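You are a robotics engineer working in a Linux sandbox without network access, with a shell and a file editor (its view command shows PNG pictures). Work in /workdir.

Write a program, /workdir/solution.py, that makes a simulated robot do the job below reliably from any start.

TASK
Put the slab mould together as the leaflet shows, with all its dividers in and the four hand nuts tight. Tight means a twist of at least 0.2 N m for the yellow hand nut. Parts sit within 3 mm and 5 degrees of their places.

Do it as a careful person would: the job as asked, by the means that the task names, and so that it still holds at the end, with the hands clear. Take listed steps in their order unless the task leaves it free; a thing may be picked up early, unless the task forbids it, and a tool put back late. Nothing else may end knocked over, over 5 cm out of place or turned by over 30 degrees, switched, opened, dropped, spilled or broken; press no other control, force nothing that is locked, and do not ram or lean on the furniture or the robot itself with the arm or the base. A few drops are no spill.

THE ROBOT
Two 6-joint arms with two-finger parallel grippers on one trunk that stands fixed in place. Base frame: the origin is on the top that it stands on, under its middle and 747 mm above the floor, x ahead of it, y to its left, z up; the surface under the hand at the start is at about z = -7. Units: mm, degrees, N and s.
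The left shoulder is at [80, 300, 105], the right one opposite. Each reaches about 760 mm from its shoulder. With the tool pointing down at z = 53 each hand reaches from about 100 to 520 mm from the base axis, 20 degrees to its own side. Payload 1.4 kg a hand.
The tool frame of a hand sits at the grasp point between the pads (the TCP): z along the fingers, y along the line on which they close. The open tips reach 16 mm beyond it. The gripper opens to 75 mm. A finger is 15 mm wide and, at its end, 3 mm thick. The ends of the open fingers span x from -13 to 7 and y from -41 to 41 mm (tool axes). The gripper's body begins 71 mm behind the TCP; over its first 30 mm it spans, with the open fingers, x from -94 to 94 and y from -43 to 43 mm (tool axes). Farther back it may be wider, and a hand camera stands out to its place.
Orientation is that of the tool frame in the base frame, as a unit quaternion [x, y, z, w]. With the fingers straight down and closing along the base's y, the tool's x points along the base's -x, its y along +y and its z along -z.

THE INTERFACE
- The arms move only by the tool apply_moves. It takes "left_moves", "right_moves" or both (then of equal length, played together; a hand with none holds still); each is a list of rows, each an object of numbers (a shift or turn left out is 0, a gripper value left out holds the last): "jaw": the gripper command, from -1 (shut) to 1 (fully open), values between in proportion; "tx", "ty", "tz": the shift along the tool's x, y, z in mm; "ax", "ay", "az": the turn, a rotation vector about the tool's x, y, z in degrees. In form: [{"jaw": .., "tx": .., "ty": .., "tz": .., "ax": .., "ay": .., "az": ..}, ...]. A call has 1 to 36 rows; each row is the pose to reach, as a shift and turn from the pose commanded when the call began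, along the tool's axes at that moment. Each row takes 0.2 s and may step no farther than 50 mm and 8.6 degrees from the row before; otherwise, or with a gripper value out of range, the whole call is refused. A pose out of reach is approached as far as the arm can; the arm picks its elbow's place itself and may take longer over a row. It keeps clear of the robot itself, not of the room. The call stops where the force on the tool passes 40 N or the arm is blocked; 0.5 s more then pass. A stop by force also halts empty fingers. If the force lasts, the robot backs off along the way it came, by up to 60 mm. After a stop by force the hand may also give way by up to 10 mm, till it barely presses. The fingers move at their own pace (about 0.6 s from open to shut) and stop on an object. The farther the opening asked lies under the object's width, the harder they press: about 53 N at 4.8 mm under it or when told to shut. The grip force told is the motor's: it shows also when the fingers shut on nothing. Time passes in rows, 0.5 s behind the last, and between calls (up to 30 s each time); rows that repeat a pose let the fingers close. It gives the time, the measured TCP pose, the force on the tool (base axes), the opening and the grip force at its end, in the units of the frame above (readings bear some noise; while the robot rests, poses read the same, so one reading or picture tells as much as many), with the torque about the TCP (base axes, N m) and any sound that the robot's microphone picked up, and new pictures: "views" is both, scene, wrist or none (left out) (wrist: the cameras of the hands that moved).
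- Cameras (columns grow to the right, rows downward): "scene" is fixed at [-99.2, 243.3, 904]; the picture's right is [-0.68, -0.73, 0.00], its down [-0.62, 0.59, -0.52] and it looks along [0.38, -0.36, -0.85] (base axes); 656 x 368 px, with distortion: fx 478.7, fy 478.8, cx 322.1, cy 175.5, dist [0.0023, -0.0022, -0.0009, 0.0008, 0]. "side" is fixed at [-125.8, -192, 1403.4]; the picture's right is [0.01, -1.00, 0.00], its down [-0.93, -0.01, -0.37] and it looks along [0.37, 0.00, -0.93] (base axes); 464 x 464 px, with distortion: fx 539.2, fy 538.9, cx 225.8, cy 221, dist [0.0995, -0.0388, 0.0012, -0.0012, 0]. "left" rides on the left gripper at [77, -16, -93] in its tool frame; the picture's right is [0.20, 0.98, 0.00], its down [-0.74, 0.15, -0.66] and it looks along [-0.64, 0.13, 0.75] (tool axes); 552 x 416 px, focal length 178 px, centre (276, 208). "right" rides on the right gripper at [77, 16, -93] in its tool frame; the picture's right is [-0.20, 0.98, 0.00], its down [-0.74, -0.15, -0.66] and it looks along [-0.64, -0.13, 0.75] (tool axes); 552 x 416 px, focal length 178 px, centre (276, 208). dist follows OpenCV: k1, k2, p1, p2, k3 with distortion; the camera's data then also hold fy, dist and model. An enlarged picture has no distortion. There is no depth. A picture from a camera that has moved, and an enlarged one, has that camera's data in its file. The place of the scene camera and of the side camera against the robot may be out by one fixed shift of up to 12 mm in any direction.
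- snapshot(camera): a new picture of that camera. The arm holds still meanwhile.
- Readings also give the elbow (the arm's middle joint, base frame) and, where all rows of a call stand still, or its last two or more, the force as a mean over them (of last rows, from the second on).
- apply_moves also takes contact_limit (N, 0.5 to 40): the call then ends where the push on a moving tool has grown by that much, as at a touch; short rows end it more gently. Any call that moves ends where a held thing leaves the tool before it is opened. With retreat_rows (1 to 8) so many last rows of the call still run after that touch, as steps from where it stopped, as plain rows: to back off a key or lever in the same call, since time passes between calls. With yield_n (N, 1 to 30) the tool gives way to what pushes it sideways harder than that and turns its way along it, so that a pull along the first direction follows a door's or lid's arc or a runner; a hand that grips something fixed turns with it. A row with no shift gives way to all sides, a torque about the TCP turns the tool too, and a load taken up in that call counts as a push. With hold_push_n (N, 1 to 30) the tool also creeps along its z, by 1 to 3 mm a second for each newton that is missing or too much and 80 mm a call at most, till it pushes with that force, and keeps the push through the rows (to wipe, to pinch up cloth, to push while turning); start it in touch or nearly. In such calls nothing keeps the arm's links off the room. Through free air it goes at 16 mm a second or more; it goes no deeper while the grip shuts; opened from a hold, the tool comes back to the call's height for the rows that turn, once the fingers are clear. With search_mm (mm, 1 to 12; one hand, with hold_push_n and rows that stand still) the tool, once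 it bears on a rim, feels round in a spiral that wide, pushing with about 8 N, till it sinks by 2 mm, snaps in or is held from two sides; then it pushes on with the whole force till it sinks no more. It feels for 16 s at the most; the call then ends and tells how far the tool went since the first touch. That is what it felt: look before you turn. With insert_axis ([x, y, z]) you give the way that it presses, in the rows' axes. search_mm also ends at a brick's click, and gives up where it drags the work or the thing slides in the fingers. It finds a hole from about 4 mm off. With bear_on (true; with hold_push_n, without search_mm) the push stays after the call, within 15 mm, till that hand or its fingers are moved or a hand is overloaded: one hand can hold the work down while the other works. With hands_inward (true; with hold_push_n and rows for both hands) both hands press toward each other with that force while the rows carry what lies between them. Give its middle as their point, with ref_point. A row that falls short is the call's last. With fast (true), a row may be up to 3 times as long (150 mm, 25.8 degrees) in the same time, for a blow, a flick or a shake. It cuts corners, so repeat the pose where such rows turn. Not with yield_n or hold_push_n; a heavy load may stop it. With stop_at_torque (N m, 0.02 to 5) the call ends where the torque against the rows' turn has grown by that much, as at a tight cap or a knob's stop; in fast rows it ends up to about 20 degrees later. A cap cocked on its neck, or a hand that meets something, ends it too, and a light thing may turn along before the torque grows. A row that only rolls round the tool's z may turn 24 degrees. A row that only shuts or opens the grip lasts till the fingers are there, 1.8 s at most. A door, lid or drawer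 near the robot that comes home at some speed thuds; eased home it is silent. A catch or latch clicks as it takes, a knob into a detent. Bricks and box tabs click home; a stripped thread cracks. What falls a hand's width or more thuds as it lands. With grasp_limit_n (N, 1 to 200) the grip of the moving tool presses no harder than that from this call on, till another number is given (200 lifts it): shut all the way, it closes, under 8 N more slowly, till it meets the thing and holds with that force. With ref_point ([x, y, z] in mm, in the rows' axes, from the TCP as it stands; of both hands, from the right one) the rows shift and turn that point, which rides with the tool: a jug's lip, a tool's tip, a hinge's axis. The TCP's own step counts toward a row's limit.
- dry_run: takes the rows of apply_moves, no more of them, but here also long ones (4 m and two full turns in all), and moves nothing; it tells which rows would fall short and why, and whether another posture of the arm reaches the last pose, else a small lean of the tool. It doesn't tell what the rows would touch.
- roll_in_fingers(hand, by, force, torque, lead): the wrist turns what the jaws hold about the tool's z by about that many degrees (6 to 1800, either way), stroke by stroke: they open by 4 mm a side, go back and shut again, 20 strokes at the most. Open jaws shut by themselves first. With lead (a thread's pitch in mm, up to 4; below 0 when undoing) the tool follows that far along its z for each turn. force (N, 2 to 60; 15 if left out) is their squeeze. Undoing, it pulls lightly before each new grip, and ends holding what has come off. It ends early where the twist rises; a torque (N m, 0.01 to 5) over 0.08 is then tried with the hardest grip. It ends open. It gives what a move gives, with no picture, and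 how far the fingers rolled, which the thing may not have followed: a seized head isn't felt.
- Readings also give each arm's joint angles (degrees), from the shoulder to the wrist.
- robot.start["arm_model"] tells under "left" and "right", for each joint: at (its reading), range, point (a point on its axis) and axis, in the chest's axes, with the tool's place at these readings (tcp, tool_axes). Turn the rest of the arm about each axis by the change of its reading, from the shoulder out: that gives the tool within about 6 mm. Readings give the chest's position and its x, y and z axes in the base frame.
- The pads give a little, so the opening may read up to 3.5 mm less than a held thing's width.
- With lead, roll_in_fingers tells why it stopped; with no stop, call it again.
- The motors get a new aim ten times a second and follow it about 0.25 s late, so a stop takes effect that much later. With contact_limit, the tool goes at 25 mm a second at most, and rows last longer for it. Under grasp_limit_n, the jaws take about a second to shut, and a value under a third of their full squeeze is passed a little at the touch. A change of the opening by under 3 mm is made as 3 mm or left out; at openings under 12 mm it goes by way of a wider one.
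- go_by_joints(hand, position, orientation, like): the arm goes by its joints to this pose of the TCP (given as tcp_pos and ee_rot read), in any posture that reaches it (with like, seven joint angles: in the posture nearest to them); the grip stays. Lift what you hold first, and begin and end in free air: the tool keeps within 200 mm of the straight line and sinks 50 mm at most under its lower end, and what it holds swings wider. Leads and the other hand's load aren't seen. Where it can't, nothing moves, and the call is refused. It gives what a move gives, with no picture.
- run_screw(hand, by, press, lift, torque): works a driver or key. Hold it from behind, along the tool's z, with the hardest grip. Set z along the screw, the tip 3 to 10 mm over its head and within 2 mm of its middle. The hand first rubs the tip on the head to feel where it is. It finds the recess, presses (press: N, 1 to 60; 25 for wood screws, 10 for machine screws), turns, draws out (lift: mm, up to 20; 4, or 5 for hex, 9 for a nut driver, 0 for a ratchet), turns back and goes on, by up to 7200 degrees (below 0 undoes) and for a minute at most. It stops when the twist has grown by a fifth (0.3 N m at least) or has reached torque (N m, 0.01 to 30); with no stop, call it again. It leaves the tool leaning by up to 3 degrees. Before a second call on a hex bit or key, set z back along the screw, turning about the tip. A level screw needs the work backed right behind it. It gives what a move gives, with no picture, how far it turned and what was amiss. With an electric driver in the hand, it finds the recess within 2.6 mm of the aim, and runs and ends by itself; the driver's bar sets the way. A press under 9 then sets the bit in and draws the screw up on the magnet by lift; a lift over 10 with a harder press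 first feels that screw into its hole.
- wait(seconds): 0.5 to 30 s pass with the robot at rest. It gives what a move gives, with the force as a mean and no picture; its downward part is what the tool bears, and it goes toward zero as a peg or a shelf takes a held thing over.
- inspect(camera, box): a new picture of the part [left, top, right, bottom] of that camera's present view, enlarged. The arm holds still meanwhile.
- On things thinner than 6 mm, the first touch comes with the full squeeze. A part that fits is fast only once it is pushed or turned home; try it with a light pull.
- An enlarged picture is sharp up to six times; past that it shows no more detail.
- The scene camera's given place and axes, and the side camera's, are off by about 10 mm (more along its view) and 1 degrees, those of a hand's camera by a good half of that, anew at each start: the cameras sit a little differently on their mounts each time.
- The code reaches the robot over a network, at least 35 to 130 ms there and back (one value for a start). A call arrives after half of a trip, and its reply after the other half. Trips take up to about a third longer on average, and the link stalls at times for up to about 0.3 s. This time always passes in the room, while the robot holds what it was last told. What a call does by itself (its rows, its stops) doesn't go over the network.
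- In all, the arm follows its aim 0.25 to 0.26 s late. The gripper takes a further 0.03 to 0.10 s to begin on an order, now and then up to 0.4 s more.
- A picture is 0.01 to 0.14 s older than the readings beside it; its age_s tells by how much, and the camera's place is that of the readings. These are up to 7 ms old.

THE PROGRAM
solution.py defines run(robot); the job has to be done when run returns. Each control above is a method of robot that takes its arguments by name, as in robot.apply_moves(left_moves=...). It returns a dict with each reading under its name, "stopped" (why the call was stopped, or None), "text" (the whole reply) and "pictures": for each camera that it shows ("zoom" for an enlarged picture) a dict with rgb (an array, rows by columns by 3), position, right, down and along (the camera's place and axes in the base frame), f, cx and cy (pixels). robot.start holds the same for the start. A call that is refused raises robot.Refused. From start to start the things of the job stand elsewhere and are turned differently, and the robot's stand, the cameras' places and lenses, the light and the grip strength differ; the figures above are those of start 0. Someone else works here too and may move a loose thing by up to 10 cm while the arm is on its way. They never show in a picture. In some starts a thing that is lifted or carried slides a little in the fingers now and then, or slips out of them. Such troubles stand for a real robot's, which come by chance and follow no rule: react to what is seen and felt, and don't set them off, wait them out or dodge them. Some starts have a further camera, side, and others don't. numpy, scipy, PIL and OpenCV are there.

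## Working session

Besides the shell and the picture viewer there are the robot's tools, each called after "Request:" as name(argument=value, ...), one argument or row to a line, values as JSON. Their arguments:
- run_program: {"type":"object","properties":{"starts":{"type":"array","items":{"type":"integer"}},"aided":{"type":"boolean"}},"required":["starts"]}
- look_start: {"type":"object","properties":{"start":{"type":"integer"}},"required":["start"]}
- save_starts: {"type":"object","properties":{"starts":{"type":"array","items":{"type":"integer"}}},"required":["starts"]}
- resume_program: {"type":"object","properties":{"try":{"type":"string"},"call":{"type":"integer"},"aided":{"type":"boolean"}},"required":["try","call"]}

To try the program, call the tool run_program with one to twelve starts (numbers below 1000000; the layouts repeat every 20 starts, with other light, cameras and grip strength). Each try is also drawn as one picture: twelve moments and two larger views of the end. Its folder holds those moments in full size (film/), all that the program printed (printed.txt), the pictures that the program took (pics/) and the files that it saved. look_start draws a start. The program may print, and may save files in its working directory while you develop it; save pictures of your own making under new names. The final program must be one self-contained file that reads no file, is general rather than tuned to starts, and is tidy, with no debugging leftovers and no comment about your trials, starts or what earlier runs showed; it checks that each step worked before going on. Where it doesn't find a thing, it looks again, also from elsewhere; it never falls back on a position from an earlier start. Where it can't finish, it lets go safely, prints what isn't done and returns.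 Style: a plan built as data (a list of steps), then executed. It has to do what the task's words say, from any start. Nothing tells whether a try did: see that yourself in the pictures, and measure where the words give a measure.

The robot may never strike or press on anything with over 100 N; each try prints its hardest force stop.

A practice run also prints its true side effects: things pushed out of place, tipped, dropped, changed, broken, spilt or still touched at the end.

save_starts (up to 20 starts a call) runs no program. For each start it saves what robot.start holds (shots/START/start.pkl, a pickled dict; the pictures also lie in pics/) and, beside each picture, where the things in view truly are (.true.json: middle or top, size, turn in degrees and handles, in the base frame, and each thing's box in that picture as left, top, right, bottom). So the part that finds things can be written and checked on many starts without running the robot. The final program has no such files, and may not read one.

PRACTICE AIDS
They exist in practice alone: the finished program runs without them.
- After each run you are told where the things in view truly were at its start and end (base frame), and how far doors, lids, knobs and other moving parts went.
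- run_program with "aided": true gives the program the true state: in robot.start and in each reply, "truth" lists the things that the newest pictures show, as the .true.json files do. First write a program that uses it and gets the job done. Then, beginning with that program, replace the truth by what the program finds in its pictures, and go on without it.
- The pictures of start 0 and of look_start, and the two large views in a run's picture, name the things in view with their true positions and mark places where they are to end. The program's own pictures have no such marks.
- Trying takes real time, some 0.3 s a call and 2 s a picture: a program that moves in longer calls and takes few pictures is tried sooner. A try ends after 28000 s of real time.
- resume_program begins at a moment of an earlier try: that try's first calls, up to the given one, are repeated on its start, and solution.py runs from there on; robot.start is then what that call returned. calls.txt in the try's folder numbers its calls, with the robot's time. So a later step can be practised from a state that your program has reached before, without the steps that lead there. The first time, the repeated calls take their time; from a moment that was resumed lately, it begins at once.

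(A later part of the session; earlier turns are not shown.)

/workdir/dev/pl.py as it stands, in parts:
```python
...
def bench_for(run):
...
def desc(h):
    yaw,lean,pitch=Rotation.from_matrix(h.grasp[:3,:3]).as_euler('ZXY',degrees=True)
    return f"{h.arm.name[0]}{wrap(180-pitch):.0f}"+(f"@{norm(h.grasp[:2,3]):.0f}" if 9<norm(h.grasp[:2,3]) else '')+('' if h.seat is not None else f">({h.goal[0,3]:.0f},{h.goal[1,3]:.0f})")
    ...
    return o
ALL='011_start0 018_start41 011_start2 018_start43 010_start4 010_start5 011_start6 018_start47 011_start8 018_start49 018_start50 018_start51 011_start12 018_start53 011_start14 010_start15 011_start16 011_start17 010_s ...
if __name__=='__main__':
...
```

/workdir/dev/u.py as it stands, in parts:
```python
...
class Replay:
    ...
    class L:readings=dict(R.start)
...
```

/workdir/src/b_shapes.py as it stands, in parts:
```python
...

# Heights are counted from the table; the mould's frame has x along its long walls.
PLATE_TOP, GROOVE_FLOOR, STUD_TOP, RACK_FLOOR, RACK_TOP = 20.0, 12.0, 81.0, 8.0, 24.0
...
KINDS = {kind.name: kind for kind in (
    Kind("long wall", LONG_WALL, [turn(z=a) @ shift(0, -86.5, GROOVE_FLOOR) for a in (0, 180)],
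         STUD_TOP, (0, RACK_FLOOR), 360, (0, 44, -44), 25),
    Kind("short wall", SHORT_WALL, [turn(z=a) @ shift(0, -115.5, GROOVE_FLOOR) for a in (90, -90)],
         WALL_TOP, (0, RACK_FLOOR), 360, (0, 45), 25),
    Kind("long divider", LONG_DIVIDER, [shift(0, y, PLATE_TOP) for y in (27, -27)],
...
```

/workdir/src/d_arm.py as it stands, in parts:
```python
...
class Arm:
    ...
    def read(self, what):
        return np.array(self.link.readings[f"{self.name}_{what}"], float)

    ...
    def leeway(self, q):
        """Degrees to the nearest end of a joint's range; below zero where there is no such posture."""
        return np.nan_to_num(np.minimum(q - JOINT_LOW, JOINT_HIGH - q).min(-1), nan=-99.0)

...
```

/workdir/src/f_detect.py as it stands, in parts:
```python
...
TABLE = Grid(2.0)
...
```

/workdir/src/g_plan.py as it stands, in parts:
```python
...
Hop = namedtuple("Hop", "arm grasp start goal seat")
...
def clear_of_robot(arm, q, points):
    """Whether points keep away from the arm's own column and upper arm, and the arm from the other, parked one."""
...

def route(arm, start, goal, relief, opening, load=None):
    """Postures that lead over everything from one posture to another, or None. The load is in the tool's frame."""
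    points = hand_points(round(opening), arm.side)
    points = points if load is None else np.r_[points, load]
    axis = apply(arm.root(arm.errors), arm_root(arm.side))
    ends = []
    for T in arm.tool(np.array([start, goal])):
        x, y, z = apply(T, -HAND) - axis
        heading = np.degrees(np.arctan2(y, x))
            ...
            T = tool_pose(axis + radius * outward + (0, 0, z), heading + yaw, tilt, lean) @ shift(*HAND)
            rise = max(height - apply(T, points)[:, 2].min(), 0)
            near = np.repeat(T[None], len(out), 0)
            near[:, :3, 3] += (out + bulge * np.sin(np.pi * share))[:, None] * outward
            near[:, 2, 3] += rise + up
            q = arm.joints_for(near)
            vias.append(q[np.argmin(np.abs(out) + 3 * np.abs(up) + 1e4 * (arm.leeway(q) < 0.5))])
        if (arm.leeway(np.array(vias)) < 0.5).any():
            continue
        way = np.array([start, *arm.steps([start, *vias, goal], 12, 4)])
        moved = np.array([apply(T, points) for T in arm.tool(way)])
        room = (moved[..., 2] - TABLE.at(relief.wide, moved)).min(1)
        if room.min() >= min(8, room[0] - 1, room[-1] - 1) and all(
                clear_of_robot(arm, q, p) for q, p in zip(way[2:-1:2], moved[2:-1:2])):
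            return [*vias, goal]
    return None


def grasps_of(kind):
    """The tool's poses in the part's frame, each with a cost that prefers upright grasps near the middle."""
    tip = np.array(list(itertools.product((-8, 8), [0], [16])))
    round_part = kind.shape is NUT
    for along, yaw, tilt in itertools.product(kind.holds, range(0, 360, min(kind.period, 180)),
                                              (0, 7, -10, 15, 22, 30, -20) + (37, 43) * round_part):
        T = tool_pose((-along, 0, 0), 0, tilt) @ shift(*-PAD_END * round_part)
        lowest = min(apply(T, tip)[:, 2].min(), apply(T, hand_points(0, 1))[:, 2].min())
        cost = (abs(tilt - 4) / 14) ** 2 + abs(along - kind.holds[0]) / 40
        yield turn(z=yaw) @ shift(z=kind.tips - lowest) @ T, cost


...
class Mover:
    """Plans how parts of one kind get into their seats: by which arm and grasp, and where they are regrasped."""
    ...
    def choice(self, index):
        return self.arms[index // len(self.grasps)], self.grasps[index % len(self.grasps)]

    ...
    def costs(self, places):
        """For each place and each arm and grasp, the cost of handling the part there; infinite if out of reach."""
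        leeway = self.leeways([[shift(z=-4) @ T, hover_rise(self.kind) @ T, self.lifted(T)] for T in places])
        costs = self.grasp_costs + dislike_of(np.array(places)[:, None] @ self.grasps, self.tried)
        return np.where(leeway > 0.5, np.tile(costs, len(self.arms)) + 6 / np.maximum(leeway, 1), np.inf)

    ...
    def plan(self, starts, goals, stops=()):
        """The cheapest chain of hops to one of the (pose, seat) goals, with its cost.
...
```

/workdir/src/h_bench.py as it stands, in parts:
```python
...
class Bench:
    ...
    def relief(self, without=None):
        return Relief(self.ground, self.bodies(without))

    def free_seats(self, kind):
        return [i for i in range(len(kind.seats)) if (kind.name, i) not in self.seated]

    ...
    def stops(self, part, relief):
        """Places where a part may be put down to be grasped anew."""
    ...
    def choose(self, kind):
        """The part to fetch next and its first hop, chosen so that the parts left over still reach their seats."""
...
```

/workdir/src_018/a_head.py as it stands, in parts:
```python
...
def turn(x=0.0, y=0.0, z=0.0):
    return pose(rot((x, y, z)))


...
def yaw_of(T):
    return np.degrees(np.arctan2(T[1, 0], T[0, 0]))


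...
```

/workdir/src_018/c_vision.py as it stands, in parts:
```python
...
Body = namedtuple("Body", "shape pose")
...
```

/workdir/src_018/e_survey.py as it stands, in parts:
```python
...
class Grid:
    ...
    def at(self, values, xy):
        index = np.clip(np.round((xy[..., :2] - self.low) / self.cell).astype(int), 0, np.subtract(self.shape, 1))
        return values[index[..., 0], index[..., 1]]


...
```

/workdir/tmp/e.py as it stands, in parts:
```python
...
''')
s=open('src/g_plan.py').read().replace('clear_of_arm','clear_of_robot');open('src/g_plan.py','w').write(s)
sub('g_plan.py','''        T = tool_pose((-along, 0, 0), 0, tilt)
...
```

View /workdir/tmp/a.png

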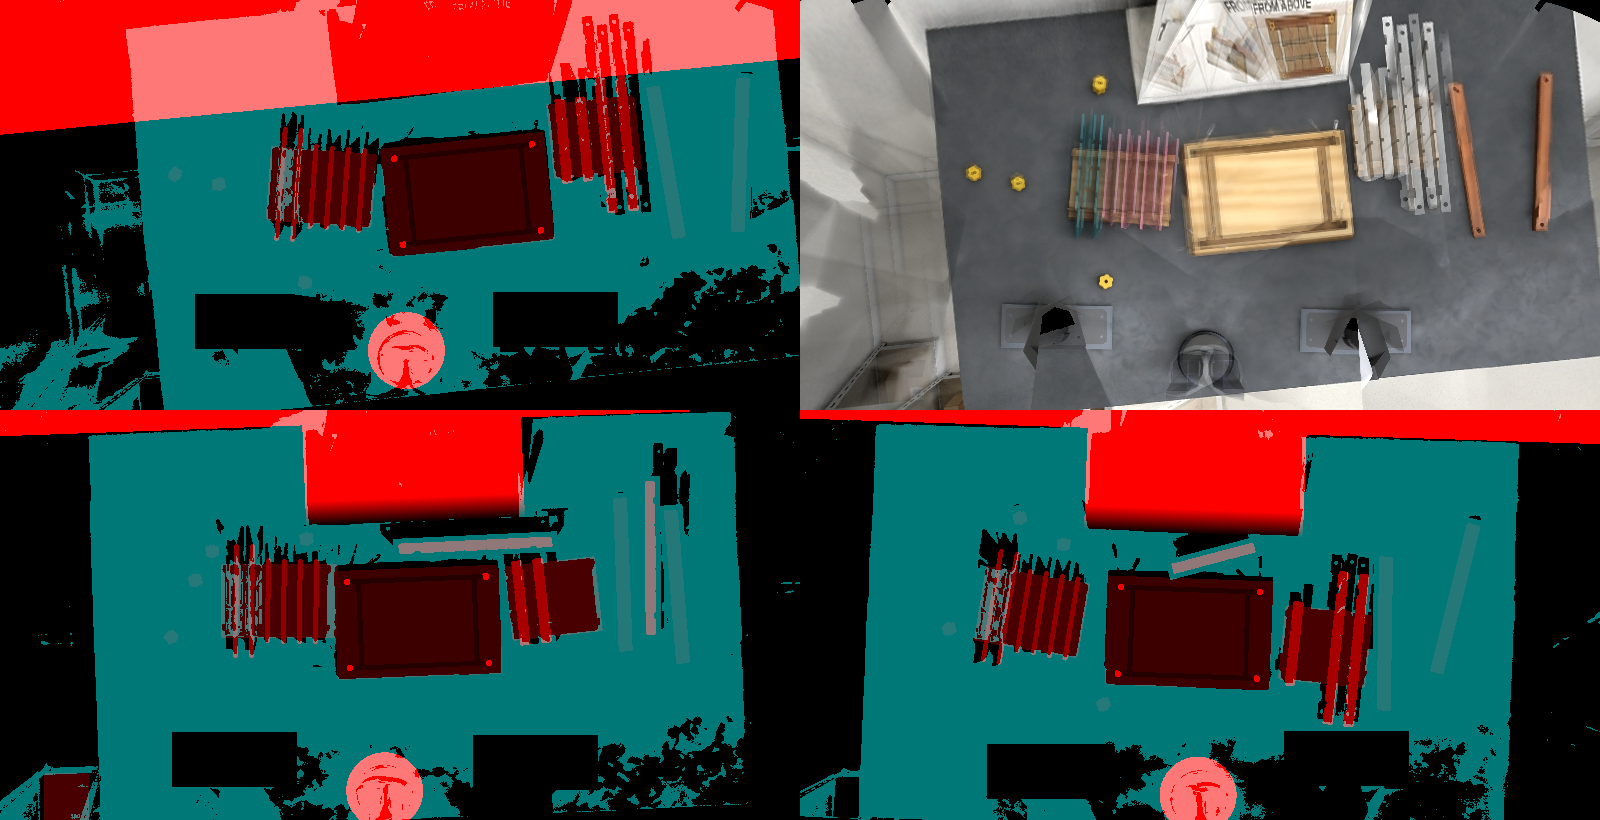

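```bash
cd /workdir && cat > tmp/q.py <<'E'
__name__='x';exec(open('/workdir/dev/pl.py').read())
s=open('src/g_plan.py').read();s=s[s.index('def route'):s.index('def grasps_of')]
s=s.replace("            continue\n","            print('   lee',arm.leeway(np.array(vias)).round(),end='');continue\n").replace("            return [*vias, goal]\n","            return [*vias, goal]\n        i=room.argmin();print('   room',room.min().round(),i,len(way),moved[i][(moved[i,:,2]-TABLE.at(relief.wide,moved[i])).argmin()].round(),[j for j in range(len(way)) if not clear_of_robot(arm,way[j],moved[j])][:1],end='')\n")
exec(s)
b=bench_for('018_start59');k=KINDS['long wall']
p,h=b.choose(k);b.loose.remove(p);b.seated[k.name,h[-1].seat]=Body(k.shape,k.seats[h[-1].seat])
p=[p for p in b.loose if p.kind is k][0];m=Mover(b.arms,k,b.relief(p),[]);S=b.stops(p,m.relief)
cs=m.costs(S);n=len(m.grasps)
ok=(cs[:,n:n+n//2].min(1)<99)&(cs[:,n+n//2:].min(1)<99);print([(*S[i][:3,3].round().tolist(),round(yaw_of(S[i]))) for i in np.where(ok)[0]])
ok=(cs[:,:n].min(1)<99)&(cs[:,n:].min(1)<99);print([(*S[i][:3,3].round().tolist(),round(yaw_of(S[i]))) for i in np.where(ok)[0]][:30])
fb=m.first_block;L=[]
def f(P,ch):
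    print('\n',[(desc(Hop(*m.choice(g),0,P[e],None)),round(yaw_of(P[e]))) for a,g,e in ch]);r=fb(P,ch);L.append(1)
    if len(L)>5:raise SystemExit
    return r
m.first_block=f;m.plan([p.pose],[(b.plate@k.seats[b.free_seats(k)[0]]@turn(z=y),0) for y in range(0,360,k.period)],S)
E
python3 tmp/q.py | tr -s ' '
```

```text
 room 12.0 0 44 [ 381. -315. 36.] [1] room 12.0 0 46 [ 381. -315. 36.] [1] room 6.0 26 49 [578. -99. 108.] [1] room 12.0 0 50 [ 381. -315. 36.] [1] room -101.0 33 55 [636. -52. 97.] [1] room 12.0 0 43 [ 381. -315. 36.] [1] room 12.0 0 45 [ 381. -315. 36.] [1] room 3.0 27 49 [579. -81. 108.] [1] room 12.0 0 49 [ 381. -315. 36.] [1] room -104.0 32 52 [637. -50. 97.] [1] room 12.0 0 47 [ 381. -315. 36.] [1] room 12.0 0 49 [ 381. -315. 36.] [1] room 6.0 28 53 [577. -87. 108.] [1] room 12.0 0 53 [ 381. -315. 36.] [1] room -97.0 31 56 [634. -80. 99.] [1][(140.0, -50.0, 0.0, 103), (140.0, -50.0, 0.0, -77), (140.0, 10.0, 0.0, 88), (140.0, 10.0, 0.0, -92), (140.0, 40.0, 0.0, 88), (140.0, 40.0, 0.0, -92), (140.0, 70.0, 0.0, 88), (140.0, 70.0, 0.0, -92), (140.0, 100.0, 0.0, 88), (140.0, 100.0, 0.0, -92), (140.0, 130.0, 0.0, 88), (140.0, 130.0, 0.0, -92), (140.0, 160.0, 0.0, 88), (140.0, 160.0, 0.0, -92), (140.0, 190.0, 0.0, 88), (140.0, 190.0, 0.0, -92), (140.0, 220.0, 0.0, 88), (140.0, 220.0, 0.0, -92), (140.0, 250.0, 0.0, -92), (170.0, -50.0, 0.0, 88), (170.0, -50.0, 0.0, -92), (170.0, -20.0, 0.0, 88), (170.0, -20.0, 0.0, -92), (200.0, -590.0, 0.0, 178), (200.0, -590.0, 0.0, -2), (200.0, -560.0, 0.0, 178), (200.0, -560.0, 0.0, -2), (230.0, -590.0, 0.0, 178), (230.0, -590.0, 0.0, -2), (230.0, -560.0, 0.0, 178), (230.0, -560.0, 0.0, -2), (260.0, -590.0, 0.0, 178), (260.0, -590.0, 0.0, -2), (260.0, -560.0, 0.0, 163), (260.0, -560.0, 0.0, 178), (260.0, -560.0, 0.0, -17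), (260.0, -560.0, 0.0, -2), (290.0, -590.0, 0.0, 178), (290.0, -590.0, 0.0, -2), (290.0, -560.0, 0.0, 163), (290.0, -560.0, 0.0, -17), (290.0, -530.0, 0.0, 163), (290.0, -530.0, 0.0, -17), (320.0, -590.0, 0.0, 178), (320.0, -590.0, 0.0, -2), (320.0, -560.0, 0.0, 163), (320.0, -560.0, 0.0, -17), (350.0, -590.0, 0.0, 178), (350.0, -590.0, 0.0, -2), (350.0, -560.0, 0.0, 163), (350.0, -560.0, 0.0, -17), (380.0, -590.0, 0.0, 178), (380.0, -590.0, 0.0, -2), (380.0, -560.0, 0.0, 163), (380.0, -560.0, 0.0, -17), (410.0, -590.0, 0.0, 178), (410.0, -590.0, 0.0, -2), (440.0, -590.0, 0.0, 178), (440.0, -590.0, 0.0, -2), (440.0, -470.0, 0.0, 163), (440.0, -470.0, 0.0, -17), (440.0, -440.0, 0.0, 178), (440.0, -440.0, 0.0, -2), (470.0, -590.0, 0.0, 178), (470.0, -590.0, 0.0, -2), (470.0, -470.0, 0.0, 163), (470.0, -470.0, 0.0, -17), (470.0, -440.0, 0.0, 178), (470.0, -440.0, 0.0, -2), (500.0, -590.0, 0.0, 178), (500.0, -590.0, 0.0, -2), (500.0, -470.0, 0.0, 163), (500.0, -470.0, 0.0, -17), (500.0, -440.0, 0.0, 178), (500.0, -440.0, 0.0, -2), (530.0, -590.0, 0.0, 178), (530.0, -470.0, 0.0, 163), (530.0, -470.0, 0.0, -17), (530.0, -440.0, 0.0, 178), (530.0, -440.0, 0.0, -2), (530.0, -410.0, 0.0, -167), (530.0, -410.0, 0.0, 13), (530.0, -350.0, 0.0, 103), (530.0, -350.0, 0.0, -77), (530.0, -320.0, 0.0, 118), (530.0, -320.0, 0.0, -62), (530.0, -290.0, 0.0, 118), (530.0, -290.0, 0.0, -62), (363.0, 20.0, 20.0, 88), (363.0, 20.0, 20.0, -92), (333.0, 21.0, 20.0, 88), (333.0, 21.0, 20.0, 103), (333.0, 21.0, 20.0, -107), (333.0, 21.0, 20.0, -92), (333.0, 21.0, 20.0, -77), (333.0, 21.0, 20.0, 73), (303.0, 22.0, 20.0, 88), (303.0, 22.0, 20.0, -92), (335.0, 61.0, 20.0, 103), (335.0, 61.0, 20.0, -77), (305.0, 62.0, 20.0, 88), (305.0, 62.0, 20.0, -122), (305.0, 62.0, 20.0, -107), (305.0, 62.0, 20.0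, -92), (305.0, 62.0, 20.0, 58), (305.0, 62.0, 20.0, 73)]
[(140.0, -50.0, 0.0, 103), (140.0, -50.0, 0.0, -77), (140.0, 10.0, 0.0, 88), (140.0, 10.0, 0.0, -92), (140.0, 40.0, 0.0, 88), (140.0, 40.0, 0.0, -92), (140.0, 70.0, 0.0, 88), (140.0, 70.0, 0.0, -92), (140.0, 100.0, 0.0, 88), (140.0, 100.0, 0.0, -92), (140.0, 130.0, 0.0, 88), (140.0, 130.0, 0.0, -92), (140.0, 160.0, 0.0, 88), (140.0, 160.0, 0.0, -92), (140.0, 190.0, 0.0, 88), (140.0, 190.0, 0.0, -92), (140.0, 220.0, 0.0, 88), (140.0, 220.0, 0.0, -92), (140.0, 250.0, 0.0, 88), (140.0, 250.0, 0.0, -92), (140.0, 280.0, 0.0, 88), (140.0, 280.0, 0.0, -92), (140.0, 310.0, 0.0, 88), (140.0, 310.0, 0.0, -92), (170.0, -50.0, 0.0, 88), (170.0, -50.0, 0.0, -92), (170.0, -20.0, 0.0, 88), (170.0, -20.0, 0.0, -92), (170.0, 280.0, 0.0, -107), (170.0, 280.0, 0.0, 73)]

 [('r7>(305,62)', 58), ('l7>(247,24)', -92)]
 room 12.0 0 52 [ 381. -315. 36.] [1] room 12.0 0 51 [ 381. -315. 36.] [1] room 12.0 0 57 [ 381. -315. 36.] [1] room 12.0 0 54 [ 381. -315. 36.] [1] room -53.0 25 61 [ 603. -155. 97.] [1]
 [('r0>(200,-590)', 178), ('r7>(247,24)', -92)]
 room 12.0 62 63 [ 351. -603. 12.] [1] room 12.0 64 65 [ 351. -603. 12.] [1] room 12.0 63 64 [ 351. -603. 12.] [1] room 12.0 68 69 [ 351. -603. 12.] [1] room 12.0 62 63 [ 351. -603. 12.] [1]
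 [('r0>(200,-560)', 178), ('r7>(247,24)', -92)]
 room 12.0 62 63 [ 351. -573. 12.] [1] room 12.0 64 65 [ 351. -573. 12.] [1] room 12.0 63 64 [ 351. -573. 12.] [1] room 12.0 67 68 [ 351. -573. 12.] [1] room 12.0 62 63 [ 351. -573. 12.] [1]
 [('r0>(530,-350)', 103), ('r7>(247,24)', -92)]
 room 12.0 44 45 [ 571. -496. 12.] [1] room 12.0 48 49 [ 571. -496. 12.] [1] room 12.0 46 47 [ 571. -496. 12.] [1] room 12.0 52 53 [ 571. -496. 12.] [1] room 12.0 49 50 [ 571. -496. 12.] [1]
 [('r7>(200,-590)', -2), ('r0>(247,24)', -92)]
 room 12.0 45 46 [ 351. -603. 12.] [1] room 12.0 45 46 [ 351. -603. 12.] [1] room 12.0 51 52 [ 351. -603. 12.] [1] room 12.0 51 52 [ 351. -603. 12.] [1] room 12.0 58 59 [ 351. -603. 12.] [1]
 [('r7>(530,-350)', 103), ('r7>(247,24)', -92)]
 room 12.0 0 46 [ 381. -315. 36.] [1] room 12.0 0 50 [ 381. -315. 36.] [1] room 12.0 0 48 [ 381. -315. 36.] [1] room 12.0 0 55 [ 381. -315. 36.] [1] room 12.0 0 53 [ 381. -315. 36.] [1]
```

```bash
cd /workdir && wc -l src/* dev/*.py && cat src/a_head.py src/b_shapes.py
```

```text
    85 src/a_head.py
   136 src/b_shapes.py
   185 src/c_vision.py
   396 src/d_arm.py
   183 src/e_survey.py
   221 src/f_detect.py
   230 src/g_plan.py
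   227 src/h_bench.py
   230 src/i_handle.py
   171 src/j_nuts.py
    80 src/k_run.py
    38 dev/arm0.py
     5 dev/build.py
    23 dev/det.py
     4 dev/ed.py
    33 dev/fake.py
    66 dev/geo2.py
    31 dev/geo_base.py
    13 dev/k5.py
    32 dev/k6.py
    65 dev/kin0.py
    10 dev/m.py
    20 dev/m1.py
     5 dev/m2.py
     7 dev/m3.py
    41 dev/m4.py
    21 dev/m5.py
    11 dev/mont.py
    39 dev/pl.py
    26 dev/plan.py
    59 dev/rec.py
    14 dev/sh.py
    21 dev/sm.py
     8 dev/t.py
    98 dev/u.py
    92 dev/vis0.py
  2926 total
"""Put the slab mould together: walls, dividers, clamp bars and hand nuts, in the leaflet's order."""
import contextlib
import copy
import functools
import itertools
from collections import namedtuple

import cv2
import numpy as np
from scipy import ndimage
from scipy.spatial.transform import Rotation

inv = np.linalg.inv
norm = np.linalg.norm


class Trouble(Exception):
    """A step did not work out; the plan may try it again."""


class Slipped(Trouble):
    """The fingers have lost their hold."""


# ---------------------------------------------------------------- rigid motions (mm, degrees)

def rot(vector):
    return cv2.Rodrigues(np.radians(np.asarray(vector, float)))[0]


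def rotvec(R):
    return Rotation.from_matrix(R[:3, :3]).as_rotvec(degrees=True)


def pose(R=None, p=(0, 0, 0)):
    T = np.eye(4)
    if R is not None:
        T[:3, :3] = R
    T[:3, 3] = p
    return T


def shift(x=0.0, y=0.0, z=0.0):
    return pose(p=(x, y, z))


def turn(x=0.0, y=0.0, z=0.0):
    return pose(rot((x, y, z)))


def twist(d):
    return pose(rot(d[3:6]), d[:3])


def untwist(T):
    return np.r_[T[:3, 3], rotvec(T)]


def apply(T, points):
    return np.asarray(points, float) @ T[:3, :3].T + T[:3, 3]


def adjoint(T):
    """Carries a small twist from frame T into the frame in which T is given."""
    A = np.zeros((6, 6))
    A[:3, :3] = A[3:, 3:] = T[:3, :3]
    A[:3, 3:] = np.radians(np.cross(T[:3, 3], T[:3, :3].T).T)
    return A


def spread(*sigmas):
    return np.diag(np.square(np.asarray(sigmas, float)))


def carried(T, cov):
    A = adjoint(T)
    return A @ cov @ A.T


def yaw_of(T):
    return np.degrees(np.arctan2(T[1, 0], T[0, 0]))


def wrap(angle, period=360.0):
    return (angle + period / 2) % period - period / 2


# ---------------------------------------------------------------- the parts

class Shape:
    """A union of boxes, with sample points along its convex edges.

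    Each sample has a point, a tangent and the normals of the two faces that meet there.
    A shape without a material only hides things and stands in the way.
    """

    def __init__(self, material, boxes, holes=(), step=4.0):
        self.material = material
        self.boxes = np.sort(np.array(boxes, float), axis=2)
        self.low, self.high = self.boxes[:, :, 0].min(0), self.boxes[:, :, 1].max(0)
        samples = list(self._box_edges(step)) if material else []
        for x, y, z, radius in holes:
            for a in np.radians(np.arange(0, 360, 22.5)):
                out = np.array([np.cos(a), np.sin(a), 0])
                samples.append(((x, y, z) + radius * out, (-out[1], out[0], 0), (0, 0, 1), -out))
        self.samples = np.array(samples, float)

    def _box_edges(self, step):
        cuts = [np.unique(self.boxes[:, a].round(6)) for a in range(3)]
        cells = np.stack(np.meshgrid(*[(c[1:] + c[:-1]) / 2 for c in cuts], indexing="ij"), -1)[..., None, :]
        solid = np.pad(((cells > self.boxes[:, :, 0]) & (cells < self.boxes[:, :, 1])).all(-1).any(-1), 1)
        axes = np.eye(3)
        for a, b, c in ((0, 1, 2), (1, 2, 0), (2, 0, 1)):
            turned = solid.transpose(a, b, c)
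            for i, j, k in np.ndindex(len(cuts[a]) - 1, len(cuts[b]), len(cuts[c])):
                around = turned[i + 1, j:j + 2, k:k + 2]
                if around.sum() != 1:
                    continue
                u, v = np.argwhere(around)[0]
                start, end = cuts[a][i:i + 2]
                count = max(2, round((end - start) / step))
                for t in np.linspace(start, end, count + 2)[1:-1]:
                    point = t * axes[a] + cuts[b][j] * axes[b] + cuts[c][k] * axes[c]
                    yield point, axes[a], (1 - 2 * u) * axes[b], (1 - 2 * v) * axes[c]

    def hides(self, eye, points):
        """Which of the points lie behind this shape, seen from the eye (all in its own frame)."""
        ray = points - eye
        ray = 1 / np.where(np.abs(ray) < 1e-9, 1e-9, ray)

        def crossed(low, high, rays):
            a, b = (low - eye) * rays, (high - eye) * rays
            enter, leave = np.minimum(a, b).max(-1), np.maximum(a, b).min(-1)
            return (enter < leave) & (enter < 1) & (leave > 0)

        hit = crossed(self.low, self.high, ray)
        if len(self.boxes) > 1:
            hit[hit] = crossed(self.boxes[:, :, 0], self.boxes[:, :, 1], ray[hit, None]).any(1)
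        return hit


def strip(material, length, thickness, height, cuts=(), holes=(), step=4.0):
    """A bar along x, standing on z = 0. A cut (middle, width, y span, z span) says what is left at +-middle."""
    whole = [(-thickness / 2, thickness / 2), (0, height)]
    boxes, x = [], -length / 2
    for middle, width, *left in sorted((s * c[0], *c[1:]) for c in cuts for s in (1, -1)):
        boxes += [[(x, middle - width / 2), *whole], [(middle - width / 2, middle + width / 2), *left]]
        x = middle + width / 2
    return Shape(material, boxes + [[(x, length / 2), *whole]], holes, step)


# Heights are counted from the table; the mould's frame has x along its long walls.
PLATE_TOP, GROOVE_FLOOR, STUD_TOP, RACK_FLOOR, RACK_TOP = 20.0, 12.0, 81.0, 8.0, 24.0
WALL_TOP = GROOVE_FLOOR + 48
BAR_TOP = WALL_TOP + 12
THREAD_START = 6.0
LEAFLET_HALF = 215.0
STUDS = [(x, y) for x in (139, -139) for y in (86.5, -86.5)]


def plate_shape():
    top = (GROOVE_FLOOR, PLATE_TOP)
    boxes = [[(-162, 162), (-106, 106), (3, GROOVE_FLOOR)], [(-107.5, 107.5), (-78.5, 78.5), top]]
    for s in (1, -1):
        boxes += [[(s * 123.5, s * 151.5), (-78.5, 78.5), top], [(s * 151.5, s * 162), (-94.5, 94.5), top],
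                  [(-162, 162), (s * 94.5, s * 106), top]]
    return Shape("wood", boxes)


def nut_shape():
    """A six-lobed knob with a lobe on its x axis."""
    shape = Shape("yellow", [[(-10.5, 10.5), (-4, 4), (0, 13)], [(-7.8, 7.8), (-10.5, 10.5), (0, 13)]], [(0, 0, 13, 3.2)])
    a = np.radians(np.arange(0, 360, 5))
    rim = (12.7 + 1.22 * np.cos(6 * a))[:, None] * np.c_[np.cos(a), np.sin(a), 0 * a]
    along = np.roll(rim, -1, 0) - np.roll(rim, 1, 0)
    along /= norm(along, axis=1, keepdims=True)
    up = np.tile((0.0, 0.0, 1.0), (len(a), 1))
    out = np.cross(along, up)
    shape.samples = np.concatenate([shape.samples[-16:], np.stack([rim + 13 * up, along, up, out], 1),
                                    np.stack([rim + 3 * up, along, -up, out], 1)[::2]])
    shape.low, shape.high = np.array([-13.7, -12.5, 0]), np.array([13.7, 12.5, 13])
    return shape


def hand_boxes(opening, side):
    """The fingers, the gripper's body and its camera, in the tool's frame."""
    boxes = [[(-94, 12), (-46, 46), (-101, -63)], [(-78, -10), (-34, 34), (-200, -101)]]
    for s in (1, -1):
        for back, thickness, span in ((-14, 4, (2, 16)), (-24, 6, (-10, 2)), (-33, 11, (-22, -10)),
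                                      (-42, 16, (-34, -22)), (-54, 22, (-48, -34)), (-80, 23, (-71, -48))):
            boxes.append([(back, 8.5), sorted((s * opening / 2, s * (opening / 2 + thickness))), span])
    return np.array(boxes + [[(68, 96), (-16 * side - 16, -16 * side + 16), (-112, -80)]], float)


PLATE = plate_shape()
STUD_SET = Shape(None, [[(x - 3.3, x + 3.3), (y - 3.3, y + 3.3), (GROOVE_FLOOR, STUD_TOP)] for x, y in STUDS])
LONG_WALL = strip("white", 302, 15, 48, [(x, w, (-7.5, 3.5), (0, 48)) for x, w in ((22, 5), (66, 5), (115.5, 16))],
                  [(x, 0, 48, 3.8) for x in (139, -139)])
SHORT_WALL = strip("white", 164, 15, 48, [(27, 5, (-7.5, 3.5), (0, 48))], step=3)
LONG_DIVIDER = strip("teal", 222, 4, 40, [(x, 5, (-2, 2), (0, 19.5)) for x in (22, 66)], step=3)
SHORT_DIVIDER = strip("pink", 164, 4, 40, [(27, 5, (-2, 2), (20.5, 40))], step=3)
CLAMP_BAR = strip("rust", 302, 22, 12, holes=[(x, 0, 12, 3.8) for x in (139, -139)])
NUT = nut_shape()

# seats: where such parts belong in the mould; entry: the height at which they begin to go in;
# levels: what they may stand on while loose; period: the turn after which they look the same;
# holds: where along them the fingers may take them; tips: how high above their foot the fingertips then are.
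Kind = namedtuple("Kind", "name shape seats entry levels period holds tips")
KINDS = {kind.name: kind for kind in (
    Kind("long wall", LONG_WALL, [turn(z=a) @ shift(0, -86.5, GROOVE_FLOOR) for a in (0, 180)],
         STUD_TOP, (0, RACK_FLOOR), 360, (0, 44, -44), 25),
    Kind("short wall", SHORT_WALL, [turn(z=a) @ shift(0, -115.5, GROOVE_FLOOR) for a in (90, -90)],
         WALL_TOP, (0, RACK_FLOOR), 360, (0, 45), 25),
    Kind("long divider", LONG_DIVIDER, [shift(0, y, PLATE_TOP) for y in (27, -27)],
         WALL_TOP, (RACK_FLOOR,), 180, (0, 44, -44), 21),
    Kind("short divider", SHORT_DIVIDER, [shift(x, 0, PLATE_TOP) @ turn(z=90) for x in (22, -22, 66, -66)],
         WALL_TOP, (RACK_FLOOR,), 180, (2, -3, -50), 22),
    Kind("clamp bar", CLAMP_BAR, [shift(0, y, WALL_TOP) for y in (86.5, -86.5)],
         STUD_TOP, (0,), 180, (0, 35, -35, 70, -70), 1.5),
    Kind("hand nut", NUT, [shift(x, y, BAR_TOP) for x, y in STUDS], STUD_TOP, (0,), 60, (0,), 1.5),
)}
```

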